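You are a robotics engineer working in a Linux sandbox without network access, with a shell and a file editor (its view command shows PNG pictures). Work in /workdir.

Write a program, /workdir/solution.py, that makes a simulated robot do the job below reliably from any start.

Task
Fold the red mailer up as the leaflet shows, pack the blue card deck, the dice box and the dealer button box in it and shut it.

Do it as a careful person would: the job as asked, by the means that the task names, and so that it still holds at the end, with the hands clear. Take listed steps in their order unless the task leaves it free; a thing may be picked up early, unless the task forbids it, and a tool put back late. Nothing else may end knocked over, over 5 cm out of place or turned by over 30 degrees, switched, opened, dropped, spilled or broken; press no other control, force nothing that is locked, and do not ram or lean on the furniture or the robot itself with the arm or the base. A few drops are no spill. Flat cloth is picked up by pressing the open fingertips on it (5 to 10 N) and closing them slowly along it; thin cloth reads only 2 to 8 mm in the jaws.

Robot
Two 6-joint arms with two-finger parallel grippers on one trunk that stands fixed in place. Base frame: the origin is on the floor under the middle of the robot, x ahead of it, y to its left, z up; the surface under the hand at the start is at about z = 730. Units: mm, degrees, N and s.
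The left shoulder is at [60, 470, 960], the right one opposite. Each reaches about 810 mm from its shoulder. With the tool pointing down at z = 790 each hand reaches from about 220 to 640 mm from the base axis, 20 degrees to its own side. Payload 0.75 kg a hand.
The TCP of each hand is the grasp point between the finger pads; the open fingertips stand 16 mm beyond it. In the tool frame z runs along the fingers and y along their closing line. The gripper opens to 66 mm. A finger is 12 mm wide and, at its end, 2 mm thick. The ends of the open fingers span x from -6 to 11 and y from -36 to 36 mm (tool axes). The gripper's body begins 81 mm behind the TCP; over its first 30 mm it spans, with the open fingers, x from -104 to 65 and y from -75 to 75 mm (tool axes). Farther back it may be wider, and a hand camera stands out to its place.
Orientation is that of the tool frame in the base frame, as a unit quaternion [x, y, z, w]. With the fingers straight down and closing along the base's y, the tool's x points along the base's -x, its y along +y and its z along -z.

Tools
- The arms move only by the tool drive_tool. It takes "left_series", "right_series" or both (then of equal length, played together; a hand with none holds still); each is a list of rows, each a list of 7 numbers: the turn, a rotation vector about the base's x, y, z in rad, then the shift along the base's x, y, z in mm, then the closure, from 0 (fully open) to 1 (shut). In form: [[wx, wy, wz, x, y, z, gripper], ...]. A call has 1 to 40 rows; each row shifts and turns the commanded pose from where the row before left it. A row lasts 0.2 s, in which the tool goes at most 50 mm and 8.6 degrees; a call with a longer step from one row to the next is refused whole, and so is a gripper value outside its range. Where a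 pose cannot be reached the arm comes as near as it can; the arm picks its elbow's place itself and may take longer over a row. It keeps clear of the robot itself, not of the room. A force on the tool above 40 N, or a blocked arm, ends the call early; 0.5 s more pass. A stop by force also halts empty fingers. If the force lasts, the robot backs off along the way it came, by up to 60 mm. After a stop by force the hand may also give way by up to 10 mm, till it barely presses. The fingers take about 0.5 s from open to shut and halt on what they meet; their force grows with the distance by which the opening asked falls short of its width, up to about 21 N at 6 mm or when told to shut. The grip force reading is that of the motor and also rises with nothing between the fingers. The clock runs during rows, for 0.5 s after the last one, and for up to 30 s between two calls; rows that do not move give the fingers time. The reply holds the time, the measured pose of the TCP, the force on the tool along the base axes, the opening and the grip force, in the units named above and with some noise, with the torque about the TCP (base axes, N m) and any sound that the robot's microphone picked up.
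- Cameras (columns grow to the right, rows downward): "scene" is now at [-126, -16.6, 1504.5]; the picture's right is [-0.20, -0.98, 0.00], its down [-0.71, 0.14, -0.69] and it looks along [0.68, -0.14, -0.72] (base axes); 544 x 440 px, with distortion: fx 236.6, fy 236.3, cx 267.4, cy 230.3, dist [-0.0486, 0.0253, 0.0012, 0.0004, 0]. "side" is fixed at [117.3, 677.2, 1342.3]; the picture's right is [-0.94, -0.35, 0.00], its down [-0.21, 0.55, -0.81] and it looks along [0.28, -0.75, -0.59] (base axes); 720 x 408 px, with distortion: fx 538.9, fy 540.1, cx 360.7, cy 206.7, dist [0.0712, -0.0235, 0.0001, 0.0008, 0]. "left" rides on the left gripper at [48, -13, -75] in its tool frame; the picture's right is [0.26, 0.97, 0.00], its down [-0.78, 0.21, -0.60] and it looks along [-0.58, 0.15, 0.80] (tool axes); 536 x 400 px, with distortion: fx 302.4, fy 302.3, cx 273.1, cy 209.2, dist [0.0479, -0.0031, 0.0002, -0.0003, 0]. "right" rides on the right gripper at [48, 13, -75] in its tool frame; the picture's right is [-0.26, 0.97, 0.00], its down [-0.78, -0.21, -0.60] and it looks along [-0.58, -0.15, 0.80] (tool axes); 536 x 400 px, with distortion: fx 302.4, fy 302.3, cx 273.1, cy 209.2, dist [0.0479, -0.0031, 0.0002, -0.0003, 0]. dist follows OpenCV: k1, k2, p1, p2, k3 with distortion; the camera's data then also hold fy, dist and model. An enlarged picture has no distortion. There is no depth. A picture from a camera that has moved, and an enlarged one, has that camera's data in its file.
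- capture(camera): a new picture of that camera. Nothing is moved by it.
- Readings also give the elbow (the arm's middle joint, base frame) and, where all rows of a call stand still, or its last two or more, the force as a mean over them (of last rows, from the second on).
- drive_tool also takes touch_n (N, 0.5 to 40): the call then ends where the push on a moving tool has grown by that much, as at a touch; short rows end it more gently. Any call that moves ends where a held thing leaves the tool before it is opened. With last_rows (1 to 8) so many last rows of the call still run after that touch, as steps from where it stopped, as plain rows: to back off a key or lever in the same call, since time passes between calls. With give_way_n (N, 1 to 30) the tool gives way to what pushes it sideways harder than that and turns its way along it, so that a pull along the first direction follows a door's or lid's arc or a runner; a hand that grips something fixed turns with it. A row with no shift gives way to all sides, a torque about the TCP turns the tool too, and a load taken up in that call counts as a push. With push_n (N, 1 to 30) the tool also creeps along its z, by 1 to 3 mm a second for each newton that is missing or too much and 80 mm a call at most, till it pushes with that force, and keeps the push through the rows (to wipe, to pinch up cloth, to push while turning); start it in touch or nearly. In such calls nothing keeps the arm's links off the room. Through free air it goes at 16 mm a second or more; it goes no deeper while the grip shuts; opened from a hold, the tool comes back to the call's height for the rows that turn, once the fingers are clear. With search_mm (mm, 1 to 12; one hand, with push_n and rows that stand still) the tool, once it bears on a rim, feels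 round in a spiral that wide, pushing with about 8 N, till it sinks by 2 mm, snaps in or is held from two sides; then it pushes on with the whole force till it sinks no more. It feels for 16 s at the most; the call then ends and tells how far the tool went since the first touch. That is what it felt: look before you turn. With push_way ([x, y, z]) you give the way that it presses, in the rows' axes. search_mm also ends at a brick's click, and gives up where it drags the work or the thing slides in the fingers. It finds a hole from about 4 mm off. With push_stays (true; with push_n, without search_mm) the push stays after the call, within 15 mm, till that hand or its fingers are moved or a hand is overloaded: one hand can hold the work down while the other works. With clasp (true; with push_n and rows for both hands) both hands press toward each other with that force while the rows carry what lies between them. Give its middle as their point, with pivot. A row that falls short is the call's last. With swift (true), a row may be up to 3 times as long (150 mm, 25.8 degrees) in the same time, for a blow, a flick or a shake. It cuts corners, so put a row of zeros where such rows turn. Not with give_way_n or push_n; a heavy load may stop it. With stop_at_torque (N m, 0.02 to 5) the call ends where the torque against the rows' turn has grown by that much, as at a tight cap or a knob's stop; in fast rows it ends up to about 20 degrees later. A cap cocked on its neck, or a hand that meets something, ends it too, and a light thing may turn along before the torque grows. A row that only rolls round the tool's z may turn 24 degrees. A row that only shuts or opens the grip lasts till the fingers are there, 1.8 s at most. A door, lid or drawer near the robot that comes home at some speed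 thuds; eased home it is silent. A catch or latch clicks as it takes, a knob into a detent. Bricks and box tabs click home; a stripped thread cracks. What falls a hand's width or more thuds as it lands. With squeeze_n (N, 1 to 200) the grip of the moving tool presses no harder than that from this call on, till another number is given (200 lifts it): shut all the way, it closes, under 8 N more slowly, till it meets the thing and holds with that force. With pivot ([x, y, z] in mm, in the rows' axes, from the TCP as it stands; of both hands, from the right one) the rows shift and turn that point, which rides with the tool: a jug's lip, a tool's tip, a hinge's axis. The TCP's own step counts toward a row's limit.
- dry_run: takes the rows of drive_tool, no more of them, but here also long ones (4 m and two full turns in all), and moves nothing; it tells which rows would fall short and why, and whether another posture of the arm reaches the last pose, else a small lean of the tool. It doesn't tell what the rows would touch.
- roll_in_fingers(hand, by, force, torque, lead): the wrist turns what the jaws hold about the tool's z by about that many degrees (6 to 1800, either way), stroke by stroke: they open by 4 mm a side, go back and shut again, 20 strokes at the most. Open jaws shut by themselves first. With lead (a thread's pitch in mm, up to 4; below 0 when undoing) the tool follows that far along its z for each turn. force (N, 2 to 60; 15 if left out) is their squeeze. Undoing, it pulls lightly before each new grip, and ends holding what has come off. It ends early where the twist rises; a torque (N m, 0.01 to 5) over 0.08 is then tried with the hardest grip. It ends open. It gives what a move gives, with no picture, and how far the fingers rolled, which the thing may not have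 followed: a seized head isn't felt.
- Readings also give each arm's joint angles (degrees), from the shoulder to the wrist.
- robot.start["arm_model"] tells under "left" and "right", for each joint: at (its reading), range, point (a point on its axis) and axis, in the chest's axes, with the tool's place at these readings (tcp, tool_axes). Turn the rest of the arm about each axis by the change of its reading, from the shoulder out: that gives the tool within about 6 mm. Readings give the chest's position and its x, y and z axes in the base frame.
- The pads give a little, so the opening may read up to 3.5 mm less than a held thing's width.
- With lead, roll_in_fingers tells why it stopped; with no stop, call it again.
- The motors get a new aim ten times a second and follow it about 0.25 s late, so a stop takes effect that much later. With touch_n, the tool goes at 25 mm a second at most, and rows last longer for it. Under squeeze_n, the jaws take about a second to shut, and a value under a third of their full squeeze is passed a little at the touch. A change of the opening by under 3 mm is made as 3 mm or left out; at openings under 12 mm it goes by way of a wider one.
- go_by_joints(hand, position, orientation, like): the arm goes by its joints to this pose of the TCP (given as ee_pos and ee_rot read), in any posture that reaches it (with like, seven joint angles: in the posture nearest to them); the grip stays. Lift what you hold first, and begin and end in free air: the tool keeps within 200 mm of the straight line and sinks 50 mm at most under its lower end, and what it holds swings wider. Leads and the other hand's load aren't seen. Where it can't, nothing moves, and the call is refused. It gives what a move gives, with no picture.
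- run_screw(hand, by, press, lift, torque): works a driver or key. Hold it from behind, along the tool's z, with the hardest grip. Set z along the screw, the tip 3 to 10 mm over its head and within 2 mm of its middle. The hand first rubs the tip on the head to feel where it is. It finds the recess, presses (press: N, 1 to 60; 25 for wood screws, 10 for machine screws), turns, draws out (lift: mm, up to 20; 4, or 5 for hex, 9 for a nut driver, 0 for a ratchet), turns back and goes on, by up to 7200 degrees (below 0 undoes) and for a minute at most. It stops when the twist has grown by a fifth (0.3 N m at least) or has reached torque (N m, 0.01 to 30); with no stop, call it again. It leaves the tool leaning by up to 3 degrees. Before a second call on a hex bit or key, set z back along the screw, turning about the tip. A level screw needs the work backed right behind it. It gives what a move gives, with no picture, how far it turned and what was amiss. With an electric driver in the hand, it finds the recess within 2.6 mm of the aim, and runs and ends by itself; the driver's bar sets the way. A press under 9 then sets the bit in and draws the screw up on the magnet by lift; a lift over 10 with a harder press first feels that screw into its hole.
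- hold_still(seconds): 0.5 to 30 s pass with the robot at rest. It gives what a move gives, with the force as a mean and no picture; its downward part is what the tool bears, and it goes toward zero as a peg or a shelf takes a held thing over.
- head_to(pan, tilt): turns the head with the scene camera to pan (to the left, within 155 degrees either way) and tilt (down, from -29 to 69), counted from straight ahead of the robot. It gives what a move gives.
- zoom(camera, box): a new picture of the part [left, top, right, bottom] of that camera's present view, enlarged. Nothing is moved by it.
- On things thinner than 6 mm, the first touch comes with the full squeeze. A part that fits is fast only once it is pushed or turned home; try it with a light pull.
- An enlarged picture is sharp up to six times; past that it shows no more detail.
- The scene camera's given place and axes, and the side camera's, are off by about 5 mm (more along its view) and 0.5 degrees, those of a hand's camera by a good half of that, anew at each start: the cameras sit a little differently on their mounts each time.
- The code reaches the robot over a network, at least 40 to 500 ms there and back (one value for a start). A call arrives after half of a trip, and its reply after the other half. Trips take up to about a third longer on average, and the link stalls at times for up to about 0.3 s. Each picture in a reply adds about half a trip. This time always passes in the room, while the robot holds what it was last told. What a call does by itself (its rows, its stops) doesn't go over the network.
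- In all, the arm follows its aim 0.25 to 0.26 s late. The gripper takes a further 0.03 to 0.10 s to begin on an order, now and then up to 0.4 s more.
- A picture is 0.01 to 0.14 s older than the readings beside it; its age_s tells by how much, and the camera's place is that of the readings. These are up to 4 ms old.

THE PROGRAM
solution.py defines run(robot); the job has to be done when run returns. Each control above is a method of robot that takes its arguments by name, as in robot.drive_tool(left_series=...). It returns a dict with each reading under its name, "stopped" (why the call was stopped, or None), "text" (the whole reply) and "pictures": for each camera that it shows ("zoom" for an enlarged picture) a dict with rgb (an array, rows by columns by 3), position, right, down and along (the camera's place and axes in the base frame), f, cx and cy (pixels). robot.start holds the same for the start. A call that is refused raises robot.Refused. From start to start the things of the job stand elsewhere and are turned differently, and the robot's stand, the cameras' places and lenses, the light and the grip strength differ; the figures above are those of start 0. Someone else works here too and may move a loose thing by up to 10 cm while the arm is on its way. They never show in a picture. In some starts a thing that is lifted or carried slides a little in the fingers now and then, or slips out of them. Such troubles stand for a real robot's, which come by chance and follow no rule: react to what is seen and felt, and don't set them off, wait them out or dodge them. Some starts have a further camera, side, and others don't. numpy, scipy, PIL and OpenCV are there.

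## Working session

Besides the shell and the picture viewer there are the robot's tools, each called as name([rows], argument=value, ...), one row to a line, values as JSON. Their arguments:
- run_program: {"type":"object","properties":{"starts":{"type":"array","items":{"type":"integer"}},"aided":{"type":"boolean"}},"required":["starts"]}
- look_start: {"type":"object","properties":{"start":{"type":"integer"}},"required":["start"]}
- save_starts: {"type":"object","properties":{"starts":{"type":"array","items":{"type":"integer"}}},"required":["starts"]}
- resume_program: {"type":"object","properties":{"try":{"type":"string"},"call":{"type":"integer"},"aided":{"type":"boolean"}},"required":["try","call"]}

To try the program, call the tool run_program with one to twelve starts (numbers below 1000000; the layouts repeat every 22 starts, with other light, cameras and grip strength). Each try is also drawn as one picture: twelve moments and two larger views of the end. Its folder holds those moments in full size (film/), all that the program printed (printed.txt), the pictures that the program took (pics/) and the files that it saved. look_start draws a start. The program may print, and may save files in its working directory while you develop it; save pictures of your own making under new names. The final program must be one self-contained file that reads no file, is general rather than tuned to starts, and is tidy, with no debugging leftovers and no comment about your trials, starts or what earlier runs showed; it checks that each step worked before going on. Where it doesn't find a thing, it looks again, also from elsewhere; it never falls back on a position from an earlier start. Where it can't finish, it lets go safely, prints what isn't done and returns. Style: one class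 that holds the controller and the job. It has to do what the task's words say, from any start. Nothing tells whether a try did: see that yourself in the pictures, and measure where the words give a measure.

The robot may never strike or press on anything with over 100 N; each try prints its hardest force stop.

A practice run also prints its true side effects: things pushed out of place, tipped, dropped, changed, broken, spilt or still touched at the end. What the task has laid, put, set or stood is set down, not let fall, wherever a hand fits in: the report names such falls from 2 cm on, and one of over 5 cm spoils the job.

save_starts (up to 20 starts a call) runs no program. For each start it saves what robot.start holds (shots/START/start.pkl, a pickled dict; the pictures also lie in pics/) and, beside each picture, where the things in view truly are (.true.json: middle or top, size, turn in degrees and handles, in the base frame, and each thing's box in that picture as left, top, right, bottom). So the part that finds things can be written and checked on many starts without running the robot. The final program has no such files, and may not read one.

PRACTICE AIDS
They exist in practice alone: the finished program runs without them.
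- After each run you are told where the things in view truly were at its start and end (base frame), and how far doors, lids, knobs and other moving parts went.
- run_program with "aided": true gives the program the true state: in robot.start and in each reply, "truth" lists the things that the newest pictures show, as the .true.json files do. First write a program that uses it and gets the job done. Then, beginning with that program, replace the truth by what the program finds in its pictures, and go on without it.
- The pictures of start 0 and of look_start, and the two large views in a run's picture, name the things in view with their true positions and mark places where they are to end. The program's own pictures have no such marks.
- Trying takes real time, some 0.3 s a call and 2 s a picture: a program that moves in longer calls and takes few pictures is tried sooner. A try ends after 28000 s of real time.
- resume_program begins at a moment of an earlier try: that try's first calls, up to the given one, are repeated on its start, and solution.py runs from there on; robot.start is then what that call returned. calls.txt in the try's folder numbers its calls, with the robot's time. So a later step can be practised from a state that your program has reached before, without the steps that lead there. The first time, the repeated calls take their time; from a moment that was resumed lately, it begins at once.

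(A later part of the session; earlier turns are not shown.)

```bash
cd /workdir && cat core.py && cat dev.py
```

```text
import pickle
import numpy as np
import cv2
from scipy.ndimage import map_coordinates
from scipy.optimize import least_squares
from scipy.spatial.transform import Rotation as Rot
np.set_printoptions(precision=1, suppress=True, linewidth=200)

SIDE = {'left': 1, 'right': -1}
UPPER, UPPER_BEND, FORE, HAND = np.hypot(300, 60), np.arctan2(60, 300), 300.0, 199.75
PLAY = np.radians([0.29, 0.63, 0.38, 0.12, 0.12, 0.27])
SAG = np.radians([0, 0.21, 0.15, 1.1, 0.3, 0])
GIVE = 1 / np.array([100.0, 265, 300, 100, 80, 20])
TABLE = 730.0


def unit(v):
    v = np.asarray(v, float)
    return v / np.linalg.norm(v)


def rot_z(a):
    c, s = np.cos(a), np.sin(a)
    return np.array([[c, -s, 0], [s, c, 0], [0, 0, 1]])


def rot_y(a):
    c, s = np.cos(a), np.sin(a)
    return np.array([[c, 0, s], [0, 1, 0], [-s, 0, c]])


def rot_x(a):
    c, s = np.cos(a), np.sin(a)
    return np.array([[1, 0, 0], [0, c, -s], [0, s, c]])


def turn(vec):
    return cv2.Rodrigues(np.asarray(vec, float))[0]


def turn_of(R):
    return Rot.from_matrix(R).as_rotvec()


def frame(z, y):
    z = unit(z)
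    y = unit(np.asarray(y, float) - z * np.dot(y, z))
    return np.column_stack([np.cross(y, z), y, z])


def chain(hand, q):
    s = -SIDE[hand]
    a = rot_z(s * q[0])
    f = a @ rot_y(q[1] + q[2])
    g = f @ rot_z(s * q[3])
    R = g @ rot_y(q[4]) @ rot_z(s * q[5])
    b = np.array([60.0, -470.0 * s, 960.0])
    e = b + (a @ rot_y(q[1] + UPPER_BEND))[:, 2] * UPPER
    w = e + f[:, 2] * FORE
    axes = np.array([[0, 0, s], a[:, 1], a[:, 1], s * f[:, 2], g[:, 1], s * R[:, 2]])
    return w + R[:, 2] * HAND, R, np.array([b, b, e, w, w, w]), axes


def forward(hand, q):
    return chain(hand, q)[:2]


def weight_torque(hand, q):
    p, R, at, axes = chain(hand, q)
    torque = np.zeros(6)
    for centre, mass, n in (((at[1] + at[2]) / 2, 0.9, 2), ((at[2] + at[3]) / 2, 0.7, 3), (p + R @ [-15, 0, -110], 0.7, 6)):
        arm = centre - at[:n]
        torque[:n] += (axes[:n, 0] * arm[:, 1] - axes[:n, 1] * arm[:, 0]) * mass * 9.81e-3
    return torque


def inverse(hand, p, R, near=None):
    s = -SIDE[hand]
    w = p - R[:, 2] * HAND - [60.0, -470.0 * s, 960.0]
    heading, out = np.arctan2(w[1], w[0]), np.hypot(w[0], w[1])
    bend = np.arccos(np.clip((w @ w - UPPER ** 2 - FORE ** 2) / (2 * UPPER * FORE), -1, 1))
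    lean = np.arctan2(out, w[2]) - np.arctan2(FORE * np.sin(bend), UPPER + FORE * np.cos(bend))
    M = (rot_z(heading) @ rot_y(lean + bend)).T @ R
    q = np.array([s * heading, lean - UPPER_BEND, bend + UPPER_BEND, s * np.arctan2(M[1, 2], M[0, 2]),
                  np.arccos(np.clip(M[2, 2], -1, 1)), s * np.arctan2(M[2, 1], -M[2, 0])])
    if near is None:
        return q
    other = q * [1, 1, 1, 1, -1, 1] - np.pi * np.sign(q) * [0, 0, 0, 1, 0, 1]
    return min((q, other), key=lambda x: np.abs(x - near).sum())


def blank_panels():
    """name: (parent, point on the crease, crease axis, outline), all in the flat blank's axes."""
    def both(half):
        return half + [(u, -v) for u, v in half[::-1]]
    panels = {
        'floor': (None, (0, 0), (0, 1), both([(-59, 98), (59, 98)])),
        'front': ('floor', (-59, 0), (0, 1), both([(-126, 95), (-59, 95)])),
        'back': ('floor', (59, 0), (0, -1), both([(59, 95), (127, 95)])),
        'lid': ('back', (127, 0), (0, -1), both([(127, 87), (241.5, 87)])),
        'tuck': ('lid', (241.5, 0), (0, -1), both([(241.5, 82.5), (283, 82.5), (293, 80), (300.5, 72.5), (303, 62.5)]))}
    ear = [(61.5, 95), (62.5, 146), (67, 151), (109, 151), (123.5, 126), (124, 95)]
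    for hand, s in SIDE.items():
        for name, parent, crease, outline in (
                ('front ear', 'front', 95, [(-u, v) for u, v in ear]),
                ('back ear', 'back', 95, ear),
                ('wing', 'lid', 87, [(128.5, 87), (131, 98), (137, 110), (146, 122.5), (161, 135.5), (177.5, 145), (212.5, 145), (234, 87)]),
                ('outer', 'floor', 98, [(-60, 98), (-60, 166), (60, 166), (60, 98)]),
                ('top', hand + ' outer', 166, [(-56, 166), (-56, 173), (56, 173), (56, 166)]),
                ('inner', hand + ' top', 173, [(-56, 173), (-53.3, 239.7), (53.3, 239.7), (56, 173)])):
            panels[hand + ' ' + name] = (parent, (0, s * crease), (s, 0), [(u, s * v) for u, v in outline])
    return panels


PANELS = blank_panels()


def fold(angles):
    """Each panel's turn and shift in the box's axes, for crease angles in degrees."""
    placed = {}
    for name, (parent, point, axis, _) in PANELS.items():
        R0, p0 = placed[parent] if parent else (np.eye(3), np.array([0, 0, 1.5]))
        R = turn(np.radians(angles.get(name, 0)) * np.array([*axis, 0.0]))
        point = np.array([*point, 0.0])
        placed[name] = R0 @ R, p0 + R0 @ (point - R @ point)
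    return placed


class Core:
    def __init__(self, robot):
        self.robot = robot
        self.now = robot.start
        self.log = []
        self.offset = {h: np.zeros(6) for h in SIDE}
        self.flex = {h: np.zeros(6) for h in SIDE}
        self.shift = {h: np.zeros(3) for h in SIDE}
        self.press = {h: np.zeros(3) for h in SIDE}
        self.way = {h: np.zeros(6) for h in SIDE}
        self.grip = {h: 1 - self.now[h + '_gripper_width'] / 66 for h in SIDE}
        self.command, self.aim, self.wish = {}, {}, {}
        for h in SIDE:
            self.resync(h)

    def joints(self, hand):
        return np.radians(np.delete(self.now[hand + '_joint angles'], 2))

    def true_joints(self, hand, q):
        return q + self.offset[hand] - self.flex[hand] * weight_torque(hand, q)

    def pose(self, hand):
        p, R = forward(hand, self.true_joints(hand, self.joints(hand)))
        return p + self.shift[hand], R

    def resync(self, hand, sagging=True):
        q = self.joints(hand)
        self.command[hand] = forward(hand, q + sagging * SAG * weight_torque(hand, q))
        self.aim[hand], self.wish[hand] = self.pose(hand), q
        self.way[hand] = np.zeros(6)

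    def steps(self, hand, path, speed, spin):
        p, R = self.aim[hand]
        g, f = self.grip[hand], self.press[hand]
        out = []
        for p1, R1, g1, f1 in path:
            g1 = g if g1 is None else g1
            f1 = np.array([0.0, 0.0, -f1]) if np.isscalar(f1) else np.asarray(f1, float)
            q, q1 = inverse(hand, p, R), inverse(hand, p1, R1)
            w = turn_of(R1 @ R.T)
            wide = np.degrees(np.linalg.norm(w)) > 35 or abs(q1[5] - q[5]) > np.pi
            swing = np.degrees(max(np.linalg.norm(w), wide * abs(q1[5] - q[5]) * 1.2))
            n = int(np.ceil(max(np.linalg.norm(p1 - p) / speed, swing / spin, np.linalg.norm(f1 - f) / 5, 1)))
            for k in np.arange(1, n + 1) / n:
                out.append((p + (p1 - p) * k, forward(hand, q + (q1 - q) * k)[1] if wide else turn(w * k) @ R, g1, f + (f1 - f) * k))
            p, R, g, f = p1, R1, g1, f1
        return out

    def rows(self, hand, steps):
        rows = []
        for p, R, g, f in steps:
            q = inverse(hand, p - self.shift[hand], R)
            load = weight_torque(hand, q)
            _, _, at, axes = chain(hand, q)
            push = np.cross(axes, p + R[:, 2] * 16 - at) @ f / 1000
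            q = q - self.offset[hand] + self.flex[hand] * load
            self.way[hand] = np.clip(self.way[hand] + (q - self.wish[hand]) / np.radians(0.1), -1, 1)
            cp, cR = forward(hand, q + SAG * load + PLAY * self.way[hand] + GIVE * push)
            self.press[hand] = f
            w, d = turn_of(cR @ self.command[hand][1].T), cp - self.command[hand][0]
            w, d = w / max(1, np.linalg.norm(w) / 0.149), d / max(1, np.linalg.norm(d) / 49.5)
            rows.append([float(x) for x in (*w, *d, np.clip(g, 0, 1))])
            self.command[hand] = self.command[hand][0] + d, turn(w) @ self.command[hand][1]
            self.wish[hand], self.aim[hand], self.grip[hand] = q, (p, R), g
        return rows

    def move(self, speed=25, spin=6, free=False, rest=0, left=None, right=None, **options):
        steps = {h: self.steps(h, path, speed, spin) for h, path in (('left', left), ('right', right)) if path}
        n = max(len(s) for s in steps.values()) + rest
        for i in range(0, n, 40):
            series = {h + '_series': self.rows(h, (s + s[-1:] * n)[i:min(n, i + 40)]) for h, s in steps.items()}
            self.now = self.robot.drive_tool(**series, **options)
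            self.log.append(('move', series, {h: (self.aim[h], self.command[h], self.press[h], self.way[h], self.wish[h], self.grip[h]) for h in SIDE}, {k: v for k, v in self.now.items() if k != 'pictures'}))
            extra = [l for l in self.now['text'].split('\n') if l.strip() and not l.startswith(('clock', 'left_', 'right_', 'chest', 'head pan', 'stops so far')) and 'joints allow' not in l]
            if extra:
                print('  !!', extra)
            if self.now['stopped'] or 'out of reach' in self.now['text']:
                for h in steps:
                    self.resync(h, not self.now['stopped'] or 'held thing' in self.now['text'])
                return False
        if free:
            for h in steps:
                self.learn(h)
        return True

    def learn(self, hand):
        q = self.joints(hand)
        miss = np.clip(q - self.wish[hand], -0.02, 0.02)
        qc = inverse(hand, *self.command[hand], q)
        self.command[hand] = forward(hand, qc + miss * np.abs(self.way[hand]))
        self.wish[hand] = self.wish[hand] + miss

    def goto(self, tol=3.0, tries=2, **kw):
        ok = self.move(free=True, **kw)
        for _ in range(tries):
            off = {h: [(*self.aim[h], None, 0)] for h in SIDE if kw.get(h) and np.linalg.norm(self.pose(h)[0] - self.aim[h][0]) > tol}
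            if not ok or not off:
                break
            ok = self.move(free=True, rest=1, **off)
        return ok

SHORT={'left back ear':'LBE','left front ear':'LFE','right back ear':'RBE','right front ear':'RFE','left outer wall':'LO','left wall top':'LT','left inner wall':'LI','right outer wall':'RO','right wall top':'RT','right inner wall':'RI','back wall':'B','front wall':'F','lid':'LID','tuck flap':'TK','left lid wing':'LW','right lid wing':'RW'}
class Dev(Core):
    def state(s,ignore=(),**k):
        if (type(s.robot).__name__=='Mock'): s.robot.set(s,{a.replace('_',' '):b for a,b in k.items()},ignore)
    def truth_box(s,c=None):
        if (type(s.robot).__name__=='Mock'):
            if c: s.c=np.array([*c,TABLE]); s.M=np.eye(3)
            return
        t=[t for t in s.now['truth'] if t['name']=='red mailer'][0]
        s.c=np.array([*t['centre'][:2],TABLE]); s.M=rot_z(np.radians(t['yaw']+90))
    def cal0(s):
        s.offset={'left':np.radians([-0.52,-0.57,0.76,1.56,-0.71,0.23]),'right':np.radians([0.89,-0.01,0.54,-2.2,-1.59,-1.43])}
        s.flex={'left':np.radians([0,.04,-.11,-.29,-.26,.33]),'right':np.radians([0,-.03,-.08,-.08,-.19,0])}
        s.shift={'left':np.array([-1.3,2.35,-1.95]),'right':np.array([-2.9,0,-.5])}
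        for h in SIDE: s.resync(h)
        if STATE and type(s.robot).__name__!='Mock':
            for h,e in pickle.loads(STATE).items():
                s.aim[h],s.command[h]=e[:2]
                if len(e)>2: s.press[h],s.way[h],s.wish[h],s.grip[h]=e[2:]
    def at(s,uvw,z,y,g=1,tip=(0,0,16),f=0):
        R=s.M@frame(z,y); return s.c+s.M@np.asarray(uvw,float)-R@np.asarray(tip,float),R,g,(f if np.isscalar(f) else s.M@np.asarray(f,float))
    def spot(s,panel,angles,pt):
        R,p=fold(angles)[panel]; return R@np.asarray(pt,float)+p
    def on(s,panel,angles,pt,z,y,g=1,tip=(0,0,16),f=0):
        R,p=fold(angles)[panel]; return s.at(R@np.asarray(pt,float)+p,R@np.asarray(z,float),R@np.asarray(y,float),g,tip,f)
    def st(s,tag='',h=None,tip=(0,0,16),r=None):
        if (type(s.robot).__name__=='Mock'): return s.robot.report(tag)
        r=r or s.now; T=r['truth']; m=[t for t in T if t['name']=='red mailer']
        a={SHORT[t['name'][11:]]:round(t['now'],1) for t in T if t['name'][11:] in SHORT}
        o=f"{tag:10s} t={s.now['clock']:.0f} "
        if m: o+=f"box {m[0]['centre']} {m[0]['yaw']+90:.0f} tilt {m[0]['tilt']} "
        for k in ([h] if isinstance(h,str) else h or []):
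            p,R=s.pose(k); o+=f"{k[0]}:{s.M.T@(p+R@np.array(tip,float)-s.c)} F{s.M.T@np.array(s.now[k+'_wrist_force'])} w{s.now[k+'_gripper_width']:.0f} "
        print(o,' '.join(f'{k}={v}' for k,v in sorted(a.items()) if v), '')
    def shot(s,cam='scene',uvw=(0,0,40),size=220):
        if (type(s.robot).__name__=='Mock'): return
        if cam in SIDE:
            r=s.robot.capture(camera=cam)
        else:
            if not hasattr(s,'cams'): s.cams={}
            if cam not in s.cams: s.cams[cam]=s.robot.capture(camera=cam)['pictures'][cam]
            p=s.cams[cam]; d=s.c+s.M@np.array(uvw,float)-p['position']; k=p['f']/(d@p['along'])
            x=p['cx']+k*d@p['right']; y=p['cy']+k*d@p['down']; w=k*size; hh=w*p['rgb'].shape[0]/p['rgb'].shape[1]
            r=s.robot.zoom(camera=cam,box=[float(x-w),float(y-hh),float(x+w),float(y+hh)])
        s.log.append(('pic',cam,list(r['pictures'].values())[0],r.get('truth'),{k:v for k,v in s.now.items() if k not in('pictures','truth')}))
        if 'truth' in r: s.now=dict(s.now,truth=r['truth'])
        return r
    def save(s):
        if not (type(s.robot).__name__=='Mock'): pickle.dump(s.log,open('log.pkl','wb'))
def lean(tilt,az):
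    t,a=np.radians([tilt,az]); return np.array([np.sin(t)*np.cos(a),np.sin(t)*np.sin(a),-np.cos(t)])
def level(tilt,az):
    a=np.radians(az); return lean(tilt,az),(-np.sin(a),np.cos(a),0)

def hold(s,h,uv,f=15,o=None,high=100):
    o=o or (lean(14,-80*SIDE[h]),(-SIDE[h],0,0)); A=lambda w,f=0:s.at((*uv,w),*o,g=1,f=f)
    s.goto(**{h:[A(high)]}); s.goto(**{h:[A(15)]})
    s.move(**{h:[A(4),A(3,f)]},speed=5); s.st('hold',h)
def edge_lift(s,h,panel,pt,out,steps,tilt=8,push=10,down=3,ysign=1,angles={},hinge=None,high=40,follow=0,gap=7,g=0,yaw=0,speed=2.5,mix=None):
    hinge=hinge or panel; out=np.array([*out,0.]); t=np.radians(tilt)
    z=-out*np.sin(t)-[0,0,np.cos(t)]; y=-out*ysign; tip=(0,-33*(1-g)*ysign if g<1 else 2*ysign,16); e=np.array([*pt,0.])
    z=turn(out*np.radians(yaw))@z
    A=lambda p,f=0,T=np.eye(3):s.at(p,T@z,T@y,g,tip,f); up=np.array([0,0,1.])
    s.goto(**{h:[A(e+out*gap+up*high)]}); s.goto(**{h:[A(e+out*gap+up*8)]},tol=1.2)
    gap-=1
    s.move(**{h:[A(e+out*gap+up*.5),A(e+out*gap+up*.5,down),A(e+up*.5,down),A(e-out+up*.5,-out*push-up*down)]},speed=2.5,rest=1); s.st('in',h,tip)
    a0=0
    for a1 in steps:
        path=[]
        for a in np.linspace(a0,a1,4)[1:]:
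            R,p=fold({**angles,**(mix(a) if mix else {hinge:a})})[panel]; T=turn(turn_of(R)*follow); path.append(A(R@(e-out-up)+p,-R@out*push,T))
        s.move(**{h:path},speed=speed); s.st(f'lift{a1}',h,tip); a0=a1
    q=R@(e+out*4)+p
    s.move(**{h:[A(q,0,T),A([*(e+out*7)[:2],q[2]],0,T)]},speed=6); s.st('rel',h,tip)
def drag(s,pts,c1,h1,f=10,speed=8,tilt=10):
    """pts: {hand:(u,v)}"""
    c0=s.c.copy(); h0=np.arctan2(s.M[1,0],s.M[0,0]); h1=np.radians(h1); c1=np.array([*c1,TABLE])
    def P(h,t,w,f=0):
        R=frame(lean(tilt,-90*SIDE[h]),(0,1,0)); p=c0+(c1-c0)*t**2+rot_z(h0+(h1-h0)*t)@[*pts[h],w]
        return p-R[:,2]*16,R,1,f
    s.goto(**{h:[P(h,0,100)] for h in pts}); s.goto(**{h:[P(h,0,15)] for h in pts})
    s.move(**{h:[P(h,0,4),P(h,0,3,f)] for h in pts},speed=5); s.st('press',list(pts))
    n=int(max(np.linalg.norm(P(h,1,0)[0]-P(h,0,0)[0]) for h in pts)*1.15/speed)+2
    s.move(**{h:[P(h,t,3,f) for t in np.arange(1,n+1)/n] for h in pts},speed=50); s.truth_box(); 
    if type(s.robot).__name__=='Mock': cc,MM=c1,rot_z(h1)
    s.st('dragged',list(pts))
    s.move(**{h:[P(h,1,4),P(h,1,60)] for h in pts},speed=15)
    if type(s.robot).__name__=='Mock': s.c,s.M=cc,MM
def chain_angles(back,s,rest={}):
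    """natural lid/tuck angles with a push at s mm beyond the lid hinge"""
    el=lambda a:min(a,.42*a+6.5); inv=lambda e,r:max(e+r,(e-6.5)/.42)
    a={'back':back,'lid':0,'tuck':0}
    for _ in range(4):
        F=el(back)*190/(s+68*np.cos(np.radians(a['lid']+(a['tuck'] if s>114.5 else 0)))) if s>0 else 0
        a['lid']=inv(max(F*s,0)/174,rest.get('lid',0)); a['tuck']=inv(max(F*(s-114.5),0)/165,rest.get('tuck',0))
    return a
def push_path(s,h,keys,side,v=0,ysign=1,g=0,flat=False):
    """keys: (panel,angles,u,tilt,fn,ft); side=+1 hand on +u side"""
    out=[]
    for panel,ang,u,tilt,fn,ft in keys:
        R,p=fold(ang)[panel]; z=lean(tilt,90+90*side)
        y=(0,ysign,0) if flat else -np.cross(z,[0,1,0])*side*ysign
        tip=(0,0,16) if flat else (0,-33*(1-g)*ysign,16)
        out.append(s.at(R@[u,v,-1.5]+p,z,y,g,tip,R@np.array([-side*ft,0,fn])))
    return out
def M(a,k=22): return k*min(a,12)
def sweep(s,h,segs,side,v,ysign=1,flat=False,holder=None,speed=6):
    """segs: list of (g,[keys]); holder=(hand,uv,o,f)"""
    bias=getattr(s,'bias',0)
    for g,keys in segs:
        path=push_path(s,h,keys,side,v,ysign,g,flat); ns=[s.M@fold(k[1])[k[0]][0][:,2] for k in keys]
        mv={h:[(p+n*bias,R,g,f) for (p,R,g,f),n in zip(path,ns)]}
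        if holder:
            H,uv,o,f=holder; fx=(s.M.T@path[-1][3])[0]*.7; mv[H]=[s.at((*uv,3),*o,g=1,f=(-fx,0,-f))]
        s.move(speed=speed,rest=1,**mv)
        tip=np.array((0,0,16) if flat else (0,-33*(1-g)*ysign,16)); p,R=s.pose(h); e=path[-1][0]+path[-1][1]@tip-p-R@tip
        bias=s.bias=float(np.clip(bias+.7*e@ns[-1],-15,25))
        s.st('%.0f b%.0f'%(max(keys[-1][1].values()),bias),h,tip)
        if holder and type(s.robot).__name__!='Mock':
            p,R=s.pose(H); print('      holder',s.M.T@(p+R[:,2]*16-s.c),s.M.T@np.array(s.now[H+'_wrist_force']))
def angles_now(s,default):
    a=dict(default)
    if type(s.robot).__name__=='Mock': return a
    K={'B':'back','F':'front','LID':'lid','TK':'tuck','LBE':'left back ear','LFE':'left front ear','RBE':'right back ear','RFE':'right front ear','LW':'left wing','RW':'right wing','LO':'left outer','LT':'left top','LI':'left inner','RO':'right outer','RT':'right top','RI':'right inner'}
    for t in s.now['truth']:
        if t['name'][11:] in SHORT: a[K[SHORT[t['name'][11:]]]]=t['now']
    return a
def floor_hold(s,h,f=22,v=34,u=0,tilt=24):
    sg=SIDE[h]; o=(lean(tilt,-90*sg),(-sg,0,0)); A=lambda w,f=0,dv=0:s.at((u,sg*(v-dv),w),*o,g=1,f=f)
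    s.goto(**{h:[A(120)]}); s.goto(**{h:[A(60),A(15)]}); s.move(**{h:[A(4),A(3,f)]},speed=5); s.st('hold',h)
    return lambda: s.move(**{h:[A(4),A(120),s.at((u,sg*200,170),lean(10,-90*sg),o[1],1)]},speed=20)
def ear(s,h,wall,ang,top=168):
    sg=SIDE[h]; e=1 if wall=='back' else -1; name=f'{h} {wall} ear'; e0=ang.get(name,0); path=[]
    K=np.array([(-25,20,-90,0),(10,42,-90,0),(35,42,-90,0),(70,32,-95,30),(110,26,-125,70),(160,27,-152,90)] if e<0 else [(0,46,-90,0),(50,42,-88,0),(90,24,-85,25),(120,17,-40,55),(160,25,-25,75)],float)
    for a in np.linspace(e0-6,top-6,10):
        t,az,b=[np.interp(a,K[:,0],K[:,i]) for i in(1,2,3)]; b=np.radians(b); w=ang[wall]; w=np.interp(a,[e0,30,90,160],[w,max(w,78),max(w,78),70])
        path.append(s.at(s.spot(name,{**ang,wall:w,name:a},(e*(59+22),sg*(95+43),0)),lean(t,az*sg),(-sg*np.sin(b),np.cos(b),0),1))
    R=path[0][1]; c=s.spot(name,ang,(e*109,sg*151,0)); p=s.c+s.M@[c[0]+e*28,sg*138,24]-R[:,2]*16
    s.goto(**{h:[s.at((-10,sg*190,110),lean(25,-90*sg),(0,1,0)),(p-R[:,2]*60,R,1,0)]}); s.goto(**{h:[(p,R,1,0)]},tol=5); s.st('behind',h)
    s.move(**{h:path[:4]},speed=10); s.st('ear 1',h); s.move(**{h:path[4:]},speed=9,rest=1); s.st('ear',h)
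    p,R,g,f=path[-1]; n=s.M@[-e*10,0,0]
    s.move(**{h:[(p+n-R[:,2]*15,R,1,0),(p+n+[0,0,90],R,1,0)]},speed=15); s.st('ear up')
def roll(s,h,u=-5):
    sg=SIDE[h]
    def T(v,w,tilt,g=0,finger=1,f=0,back=0): # finger=+1 outer/lower, -1 inner/upper
        z=rot_x(-sg*np.radians(tilt))@lean(back,0); y=rot_x(-sg*np.radians(tilt))@[0,1,0]
        return s.at((u,sg*v,w),z,y,g,(0,sg*finger*33*(1-g),16),f)
    def on(o,k,r):
        p=s.spot(h+' inner',{h+' outer':o,h+' top':k*.4,h+' inner':k*.6},(0,sg*(173+r),-2.5)); return sg*p[1],p[2]
    tip=lambda finger,g=0:(0,sg*finger*33*(1-g),16)
    s.move(**{h:[T(262,60,10),T(257,40,50)]}); s.goto(**{h:[T(252,9,52)]}); s.move(**{h:[T(218,7,52)]},speed=6); s.st('under',h,tip(1))
    s.move(**{h:[T(*on(o,k,45),t) for o,k,t in((5,18,55),(20,25,58),(40,25,58),(60,25,58),(80,28,58),(90,35,58))]},speed=14); s.st('up',h,tip(1))
    s.move(**{h:[T(*on(o,k,45),t) for o,k,t in((70,25,58),(45,18,58))]+[T(225,85,60),T(255,80,62),T(225,100,62,0,-1)]},speed=20); s.st('off',h,tip(-1))
    s.move(**{h:[T(*on(o,k,48),t,0,-1) for o,k,t in((40,15,62),(55,22,62),(72,28,62),(90,35,60))]},speed=12); s.st('up2',h,tip(-1))
    def K(k,t,back):
        v,w=on(90,k,48); return T(v,w,t,max(0,1-(101-v)/np.cos(np.radians(t))/66),-1,back=back)
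    for seg in(((45,54,0),(55,48,0),(65,42,0),(75,35,2)),((85,28,4),(95,22,6),(105,17,8),(115,12,10)),((125,8,10),(135,5,10),(145,2,10)),((155,0,10),(165,0,10))):
        path=[K(*a) for a in seg]; s.move(**{h:path},speed=6); s.st(f'knee{seg[-1][0]}',h,tip(-1,path[-1][2]))
    s.move(**{h:[T(94.5,22,0,1,-1,back=10)]},speed=4,rest=3); s.st('pinch',h)
    s.move(**{h:[T(94.5,21,0,1,-1,12,back=10)]},speed=4,rest=3); s.st('press',h)
    s.shot('scene',uvw=(0,sg*60,40),size=170)
def hzoom(s,h,uvw,size):
    if type(s.robot).__name__=='Mock': return
    p=s.robot.capture(camera=h)['pictures'][h]; tp,tR=s.pose(h); R0=Rot.from_quat(s.now[h+'_ee_rot']).as_matrix()
    d=R0@tR.T@(s.c+s.M@np.array(uvw,float)-tp)+s.now[h+'_ee_pos']-p['position']; k=p['f']/(d@p['along'])
    x=p['cx']+k*d@p['right']; y=p['cy']+k*d@p['down']; w=k*size
    s.robot.zoom(camera=h,box=[float(max(x-w,0)),float(max(y-w*.75,0)),float(min(x+w,536)),float(min(y+w*.75,400))])
class Wall:
    def __init__(w,s,h,u=-11): w.s,w.h,w.sg,w.u=s,h,SIDE[h],u
    def T(W,v,w,tilt,g=0,finger=1,f=0,back=0):
        sg=W.sg; z=rot_x(-sg*np.radians(tilt))@lean(back,0); y=rot_x(-sg*np.radians(tilt))@[0,1,0]
        return W.s.at((W.u,sg*v,w),z,y,g,(0,sg*finger*33*(1-g),16),f)
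    def on(W,o,k,r):
        t=np.interp(k,[0,35,70,120,150,180],[0,10,35,70,95,90]); h=W.h
        p=W.s.spot(h+' inner',{h+' outer':o,h+' top':t,h+' inner':k-t},(0,W.sg*(173+r),-2.5)); return W.sg*p[1],p[2]
    def K(W,k,r,t,back=16,ff=0):
        v,w=W.on(90,k,r); F=ff*130/(r+5)
        return W.T(v,w,t,max(0,1-(100.5-v)/np.cos(np.radians(t))/66),-1,(0,-W.sg*2*ff,-F*np.sin(np.radians(k))),back)
    def go(W,*path,tag=None,**k):
        s=W.s; ok=s.move(**{W.h:list(path)},**k); g=path[-1][2]
        if tag and type(s.robot).__name__=='Mock': s.st(tag)
        elif tag:
            a=angles_now(s,{}); p,R=s.pose(W.h); m=[t for t in s.now['truth'] if t['name']=='red mailer']
            print(tag,[a.get(W.h+' '+k) for k in('outer','top','inner')],'tip',s.M.T@(p+R@[0,-W.sg*s.now[W.h+'_gripper_width']/2,16]-s.c),'w',s.now[W.h+'_gripper_width'],'Fz',s.now[W.h+'_wrist_force'][2],m and (m[0]['centre'],m[0]['yaw']+90))
        return 'click' in s.now['text']
    def raise_(W):
        s,h,sg,T,on=W.s,W.h,W.sg,W.T,W.on
        edge_lift(s,h,h+' inner',(0,sg*240),(0,sg),(25,48),tilt=5,push=12,down=8,follow=.55,ysign=sg,mix=lambda a:{h+' top':a*.35,h+' inner':a*.65})
        W.go(s.at((0,sg*250,70),lean(0,0),(0,-1,0),0),s.at((0,sg*265,70),lean(0,0),(0,1,0),0),spin=8,tag='turned'); W.go(T(257,40,50)); s.goto(**{h:[T(252,9,52)]}); W.go(T(218,7,52),speed=6,tag='under')
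        W.go(*[T(*on(o,k,45),t) for o,k,t in((5,18,55),(20,25,58),(40,25,58),(60,25,58),(80,28,58),(90,35,58))],speed=14,tag='up')
        W.go(*[T(*on(o,k,45),t) for o,k,t in((70,25,58),(45,18,58))],T(225,85,60),T(255,80,62),T(225,100,62,0,-1),speed=20)
    def knee(W):
        T,on,K=W.T,W.on,W.K
        W.go(*[T(*on(o,k,r),t,0,-1) for o,k,r,t in((40,15,32,62),(55,20,29,62),(72,25,27,62),(90,30,25,60))],speed=12,tag='up2')
        W.go(K(45,27,54,0),K(60,29,47,1),K(75,32,38,3),K(90,35,28,7),K(105,39,19,12),K(118,42,11),speed=4,tag='k118')
        W.go(K(100,42,11),K(90,30,11),K(90,18,11),speed=4)
        W.go(K(105,19,10,ff=1),K(120,21,8,ff=1),K(135,24,4,ff=1),K(150,27,0,ff=1),speed=3,tag='k150')
    def shut(W):
        s,h,T=W.s,W.h,W.T; P=lambda v,w,g,f=0:T(v,w,-2,g,-1,f,16)
        W.go(T(74,44,0,.6,-1,0,16),P(62,30,.4),P(60,10,.38),speed=6,rest=1,tag='low')
        for i in range(3):
            W.go(P(94,11,1),rest=4,tag='close',squeeze_n=200)
            if s.now[h+'_gripper_width']<11: break
            W.go(P(78,10,.62),rest=1)
        for n in(12,15,17):
            W.go(P(85,12,.7),P(85,36,.7),speed=6,rest=1,squeeze_n=200,tag='regrip')
            W.go(P(94,36,1),rest=5,squeeze_n=16,tag='sq')
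            if W.go(P(94,33,1,n*1.7),P(94,22,1,n*1.7),speed=1.5,squeeze_n=n,tag='slide'): break
        W.go(P(94,24,1),P(83,24,.65),rest=1,squeeze_n=200,tag='open')
    def seat(W):
        s,h,T=W.s,W.h,W.T; P=lambda v,w,g,f=0:T(v,w,0,g,-1,f,16)
        W.go(P(83,88,.65),speed=12); s.goto(**{h:[P(92.5,88,1)]},tol=1.5)
        for f in(12,24): W.go(P(92.5,73,1),P(92.5,72,1,f),speed=4,rest=1,tag='top')
        W.go(P(92.5,75,1),P(92.5,88,1),speed=8,tag='off')
class Lid:
    def __init__(l,s,L=-8): l.s,l.L,l.lean=s,L,25
    def ang(l,**k): return {'back':89.3,'lid':l.L,**k}
    def side(l,h,v,n,g,f=0,S=62,finger=0):
        sg=SIDE[h]; return l.s.on('lid',l.ang(),(127+S,sg*v,n),(-np.tan(np.radians(l.lean)),-sg,0),(0,0,sg),g,(0,sg*finger*33*(1-g),16),f)
    def wing(l,h,W,r=35,g=0,f=0):
        a=np.radians(W); return l.side(h,87+r*np.cos(a)+2.5*np.sin(a),r*np.sin(a)-2.5*np.cos(a),g,f,finger=1)
    def corner(l,h,L,T,g,r=42,V=45,lam=56,f=(0,0,0),off=0,half=31):
        sg=SIDE[h]; b=np.array([-np.cos(np.radians(half)),0,np.sin(np.radians(half))]); y=np.array([b[2],0,-b[0]]); lam=np.radians(lam); a=np.radians(T)
        p=np.array([241.5,sg*V,0])+r*np.array([np.cos(a),0,np.sin(a)])+(1.5+off)*np.array([np.sin(a),0,-np.cos(a)])
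        R=fold(l.ang(lid=L))['lid'][0]
        return l.s.on('lid',l.ang(lid=L),p,b*np.cos(lam)-[0,sg*np.sin(lam),0],-sg*y,g,(5,-sg*33*(1-g),16),R@np.array(f,float))
def front_hold(s,h,f=20,v=0):
    sg=SIDE[h]; o=(lean(22,-90*sg),(-sg,0,0)); A=lambda w,g,f=0,u=-58.8,dv=0:s.at((u,v+sg*dv,w),*o,g=g,f=f)
    s.goto(**{h:[A(110,.55,u=-70,dv=200),A(100,.55)]}); s.move(**{h:[A(42,.55)]},speed=12); s.move(**{h:[A(42,1)]},rest=3); s.move(**{h:[A(41,1,f)]}); s.st('hold',h)
    def off():
        s.move(**{h:[A(42,1),A(42,.55)]},rest=2); s.move(**{h:[A(100,.55),A(110,.55,u=-70,dv=220)]},speed=20)
    return off
```

```bash
cd /workdir && for f in e14 e15 e17 e20 e21 e22; do echo "#### $f"; cat $f.py; done
```

```text
#### e14
def run(robot):
    s=Dev(robot); s.cal0(); s.truth_box((312,-46)); robot.head_to(pan=0,tilt=58)
    drag(s,{'left':(93,70),'right':(-75,-80)},(335,0),97,f=15); s.truth_box()
    if type(robot).__name__=='Mock': s.c[:2]=340,0; s.M=rot_z(np.pi/2)
    s.state()
    s.move(right=[s.at((-130,0,130),lean(0,0),(1,0,0),0)])
    hold(s,'left',(46,10),24,o=(lean(36,180),(0,1,0))); s.truth_box()
    edge_lift(s,'right','front',(-126,25),(-1,0),(10,20,28,35),tilt=5,push=9,down=8,follow=.55,ysign=YS)
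    s.move(left=[s.at((90,10,130),lean(36,180),(0,1,0),1)],right=[s.at((-130,30,130),lean(0,0),(YS,0,0),0)]); s.st('front'); s.truth_box()
    s.move(left=[s.at((310,0,100),lean(0,0),(-YL,0,0),0)]); s.shot('scene',size=330)
    hold(s,'right',(-15,0),24,o=(lean(36,0),(0,-1,0))); s.truth_box()
    edge_lift(s,'left','tuck',(303,0),(1,0),(10,20,30,40),tilt=5,push=13,down=8,follow=.6,ysign=YL)
    s.move(left=[s.at((330,0,50),lean(0,0),(-YL,0,0),0,tip=(0,-33*YL,16))]); s.st('tuck')
    s.shot('scene',size=330)
    s.save()
YS=1;YL=-1
#### e15
def M(a,k=14): return k*min(a,.42*a+6.5)
def run(robot):
    s=Dev(robot); s.cal0(); s.truth_box((345,0)); MOCK=type(robot).__name__=='Mock'
    if MOCK: s.M=rot_z(np.radians(85))
    s.state()
    drag(s,{'left':(93,60),'right':(-90,-50)},(340,0),92,f=15); s.truth_box()
    s.move(right=[s.at((-130,0,130),lean(0,0),(1,0,0),0)])
    ho=(lean(38,175),(0,1,0))
    hold(s,'left',(28,0),24,o=ho); s.truth_box()
    edge_lift(s,'right','front',(-126,25),(-1,0),(12,24,36),tilt=5,push=9,down=8,follow=.5,ysign=1)
    P=lambda *k,g=0:push_path(s,'right',k,-1,v=25,g=g)
    T=lambda u,w,tilt,f=0:s.at((u,25,w),lean(tilt,0),(1,0,0),0,(0,-33,16),f)
    s.goto(right=[T(-145,40,50)]); s.goto(right=[T(-140,8,52)])
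    s.move(right=[T(-138,1,52),T(-136,0,52,5),T(-114,0,52,(3,0,-5))],speed=4); s.st('under','right',(0,-33,16))
    K=lambda a,tilt,ft=.4,r=52:('front',{'front':a},-59-r,tilt,M(a)/r,ft*M(a)/r)
    s.move(right=P(K(20,52,0),K(35,52,0),K(50,50,0)),speed=6); s.st('50','right',(0,-33,16))
    s.move(right=P(K(70,45),K(90,35)),speed=6); s.st('90','right',(0,-33,16))
    s.move(right=P(K(105,30),g=.6)+P(K(120,25,.7),g=1),speed=6); s.st('120','right')
    s.shot('scene',size=200)
    s.move(left=[s.at((28,0,4),*ho),s.at((120,0,100),*ho)]); s.st('free','right')
    s.move(right=P(K(135,15,.6),K(150,10,.5),g=1),speed=6); s.st('150','right')
    s.shot('scene',size=200)
    s.move(right=P(K(135,15,0),('front',{'front':110},-111,20,0,0),('front',{'front':70},-111,25,0,0),g=1),speed=10); s.st('back','right')
    s.move(right=[s.at((-120,25,130),lean(10,0),(1,0,0),1)]); s.st('done'); s.save()
#### e17
def run(robot):
    s=Dev(robot); s.cal0(); s.truth_box((345,0)); MOCK=type(robot).__name__=='Mock'
    if MOCK: s.M=rot_z(np.radians(85))
    ho=(lean(38,175),(0,1,0)); uv=(4,-28); V=42
    T=lambda u,w,tilt,f=0:s.at((u,V,w),lean(tilt,0),(1,0,0),0,(0,-33,16),f)
    s.move(right=[T(-150,50,10),T(-145,40,50)],left=[s.at((28,0,30),*ho)])
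    s.state(front=12)
    hold(s,'left',uv,25,o=ho,high=30); s.state()
    s.goto(right=[T(-140,8,52)]); s.move(right=[T(-112,6,52)],speed=5); s.st('under','right',(0,-33,16))
    K=lambda a,tilt,ft=.4,r=55:('front',{'front':a},-59-r,tilt,M(a)/r,ft*M(a)/r)
    H=('left',uv,ho,25)
    sweep(s,'right',[(0,[K(20,52,0),K(35,52,.2)]),(0,[K(55,50)]),(.3,[K(75,45)]),(.5,[K(95,40)]),(.5,[K(115,35)]),(.5,[K(135,30,.3)]),(.5,[K(150,28,.2)])],-1,V,holder=H)
    s.shot('scene',size=200)
    Z=lambda a,tilt:('front',{'front':a},-114,tilt,0,0)
    s.move(right=push_path(s,'right',[Z(130,28),Z(105,30),Z(70,30)],-1,V,g=.5),left=[s.at((*uv,3),*ho,f=25)],speed=10); s.st('back','right')
    s.move(right=[s.at((-115,V,130),lean(20,0),(1,0,0),.5)],left=[s.at((*uv,4),*ho),s.at((90,-20,110),*ho)]); s.st('done'); s.save()
#### e20
def run(robot):
    s=Dev(robot); s.cal0(); s.truth_box((364,-8)); MOCK=type(robot).__name__=='Mock'
    if MOCK: s.M=rot_z(np.radians(85))
    h0=(lean(0,0),(0,-1,0)); ho=(lean(40,0),(0,-1,0)); uv=(-24,0); V=0
    s.state(front=87)
    s.move(left=[s.at((310,0,100),lean(0,0),(1,0,0),0)],right=[s.at((-24,0,130),*h0)])
    hold(s,'right',uv,24,o=h0,high=90); s.state()
    s.move(right=[s.at((*uv,3),*ho,f=24)],spin=4); s.st('lean','right'); s.truth_box()
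    p,R=s.pose('right'); uv=tuple((s.M.T@(p+R[:,2]*16-s.c))[:2]) if not MOCK else uv
    edge_lift(s,'left','tuck',(303,0),(1,0),(20,40,50),tilt=5,push=12,down=8,follow=.6,ysign=-1)
    T=lambda u,w,tilt,f=0:s.at((u,V,w),lean(tilt,180),(1,0,0),0,(0,33,16),f)
    s.move(left=[T(325,60,10),T(320,40,50)]); s.goto(left=[T(315,9,52)]); s.move(left=[T(283,7,52)],speed=6); s.st('under','left',(0,33,16))
    B=lambda a,tilt,f=1.3:('tuck',{'back':a,'lid':min(a,11),'tuck':18},275,tilt,f,0)
    sweep(s,'left',[(0,[B(2,55),B(6,58),B(12,60),B(25,60)]),(0,[B(40,60),B(55,60),B(70,60),B(85,60)])],1,V,ysign=-1,speed=15)
    Z=lambda a,l:('tuck',{'back':a,'lid':l,'tuck':16},275,60,0,0)
    s.move(left=push_path(s,'left',[Z(70,8),Z(55,4),Z(40,0),Z(28,0)],1,V,-1)+[s.at((300,0,110),lean(70,180),(1,0,0),0,(0,33,16))],speed=20); s.st('rest')
    s.move(left=[s.at((270,0,100),lean(78,180),(1,0,0),1),s.at((215,0,95),lean(80,180),(1,0,0),1)]); s.st('near','left')
    def C(a,d,tilt,ft=0):
        f=M(a)/(68+d)*(1+(a>130)); return ('lid' if d>0 else 'back',{'back':a},127+d,tilt,f,ft*f)
    H=('right',uv,ho,24); s.bias=0
    sweep(s,'left',[(1,[C(38,90,80),C(60,60,78),C(75,30,72)]),(1,[C(90,0,62),C(110,-8,52)]),(1,[C(128,-8,45)]),(1,[C(140,-8,40)]),(1,[C(150,-8,38)])],1,V,ysign=-1,holder=H,speed=8)
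    s.shot('scene',uvw=(0,0,60),size=250)
    Z=lambda a,tilt:('back',{'back':a},119,tilt,0,0)
    s.move(left=push_path(s,'left',[Z(130,45),Z(105,55),Z(80,68)],1,V,-1,1)+[s.at((150,0,80),lean(68,180),(1,0,0),1)],right=[s.at((*uv,3),*ho,f=24)],speed=10); s.st('back','left')
    h0=(lean(10,0),ho[1])
    s.move(right=[s.at((*uv,3),*h0,f=20),s.at((*uv,4),*h0),s.at((-35,0,100),*h0)],speed=10); s.st('out')
    s.shot('scene',uvw=(0,0,60),size=250); s.st('out')
    s.save()
#### e21
def run(robot):
    s=Dev(robot); s.cal0(); s.truth_box((362,-20)); MOCK=type(robot).__name__=='Mock'
    if MOCK: s.M=rot_z(np.radians(86))
    ang=angles_now(s,{'front':72,'back':74,'lid':-15,'tuck':8,'left front ear':-19,'right front ear':-19,'left back ear':-10,'right back ear':-10})
    W=lambda a,hh,g,off=0,f=0:s.on('front',{'front':a},(-59-hh,-25,off),(1,0,0),(0,0,-1),g,(0,0,16),f)
    s.move(left=[(np.array([300,330,930.]),frame(lean(10,-90),(-1,0,0)),1,0)],right=[W(85,105,.1)])
    s.state(**ang); s.goto(right=[W(76,90,.1)]); s.goto(right=[W(74,40,.1)],speed=12); s.st('straddle','right')
    s.state(ignore=('front',),**ang); s.move(right=[W(74,40,1)],rest=3); s.st('pinch','right')
    c0=s.c.copy(); h0=np.arctan2(s.M[1,0],s.M[0,0]); path=[]; s.state()
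    for t in np.linspace(0,1,9)[1:]:
        s.c=c0+(np.array([355,0,TABLE])-c0)*t; s.M=rot_z(h0*(1-t)); path.append(W(74+16*t,40,1))
    s.move(right=path,speed=10,spin=4); s.st('turned','right'); s.truth_box(); 
    s.move(right=[W(86,40,.4)],rest=2); s.move(right=[W(86,90,.4),s.at((-40,-80,150),lean(0,90),(-1,0,0),1),s.at((-40,-140,150),lean(0,90),(0,1,0),1)]); s.truth_box(); s.st('let go')
    s.shot('scene',uvw=(0,0,40),size=280); ang=angles_now(s,ang); s.state(**ang)
    for h,H in(('left','right'),('right','left')):
        off=floor_hold(s,H,v=140,tilt=10); s.truth_box()
        for wall in('front','back'):
            s.state(ignore=(f'{h} {wall} ear',),**ang); ear(s,h,wall,ang); ang[f'{h} {wall} ear']=88; ang=angles_now(s,ang)
        s.state(**ang)
        if h=='left': off()
        else: s.move(right=[s.at((0,-230,130),lean(5,90),(1,0,0),0)])
    s.shot('scene',uvw=(0,0,40),size=200); s.st('end')
    s.save()
#### e22
def run(robot):
    s=Dev(robot); s.cal0(); s.truth_box((357,3)); MOCK=type(robot).__name__=='Mock'
    ang=angles_now(s,{'front':79,'back':62,'lid':-15,'tuck':8,'left front ear':85,'right front ear':-21,'left back ear':82,'right back ear':-10})
    h,H='right','left'; sg=-1
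    if MOCK: s.move(left=[s.at((0,60,120),lean(25,-90),(-1,0,0))],right=[s.at((0,-200,170),lean(10,90),(1,0,0))]); s.st('pre')
    s.state(**ang); off=floor_hold(s,H,f=24); s.truth_box()
    for wall in('front','back'):
        s.state(ignore=(f'{h} {wall} ear',),**ang); ear(s,h,wall,ang); ang[f'{h} {wall} ear']=88; ang=angles_now(s,ang); s.truth_box()
    s.state(ignore=('front',),**ang)
    F=lambda u,w:s.at((u,-50,w),lean(8,90),(0,1,0),1)
    s.move(right=[F(-20,120),F(-105,100),F(-105,45),F(-80,45)]); s.move(right=[F(-64,45)],speed=6); s.st('front in',h)
    s.move(right=[F(-80,55),F(-80,110),s.at((0,-215,130),lean(5,90),(0,1,0),0)]); s.st('front'); ang['front']=86; s.state(**ang)
    s.move(right=[s.at((0,-225,130),lean(5,90),(0,-1,0),0)],spin=8); s.truth_box(); s.st('turned')
    edge_lift(s,h,'right inner',(0,-240),(0,-1),(25,48),tilt=5,push=12,down=8,follow=.55,ysign=-1,mix=lambda a:{'right top':a/2,'right inner':a/2})
    s.state(ignore=('right back ear','right front ear'),**ang); roll(s,h)
    s.save()
```

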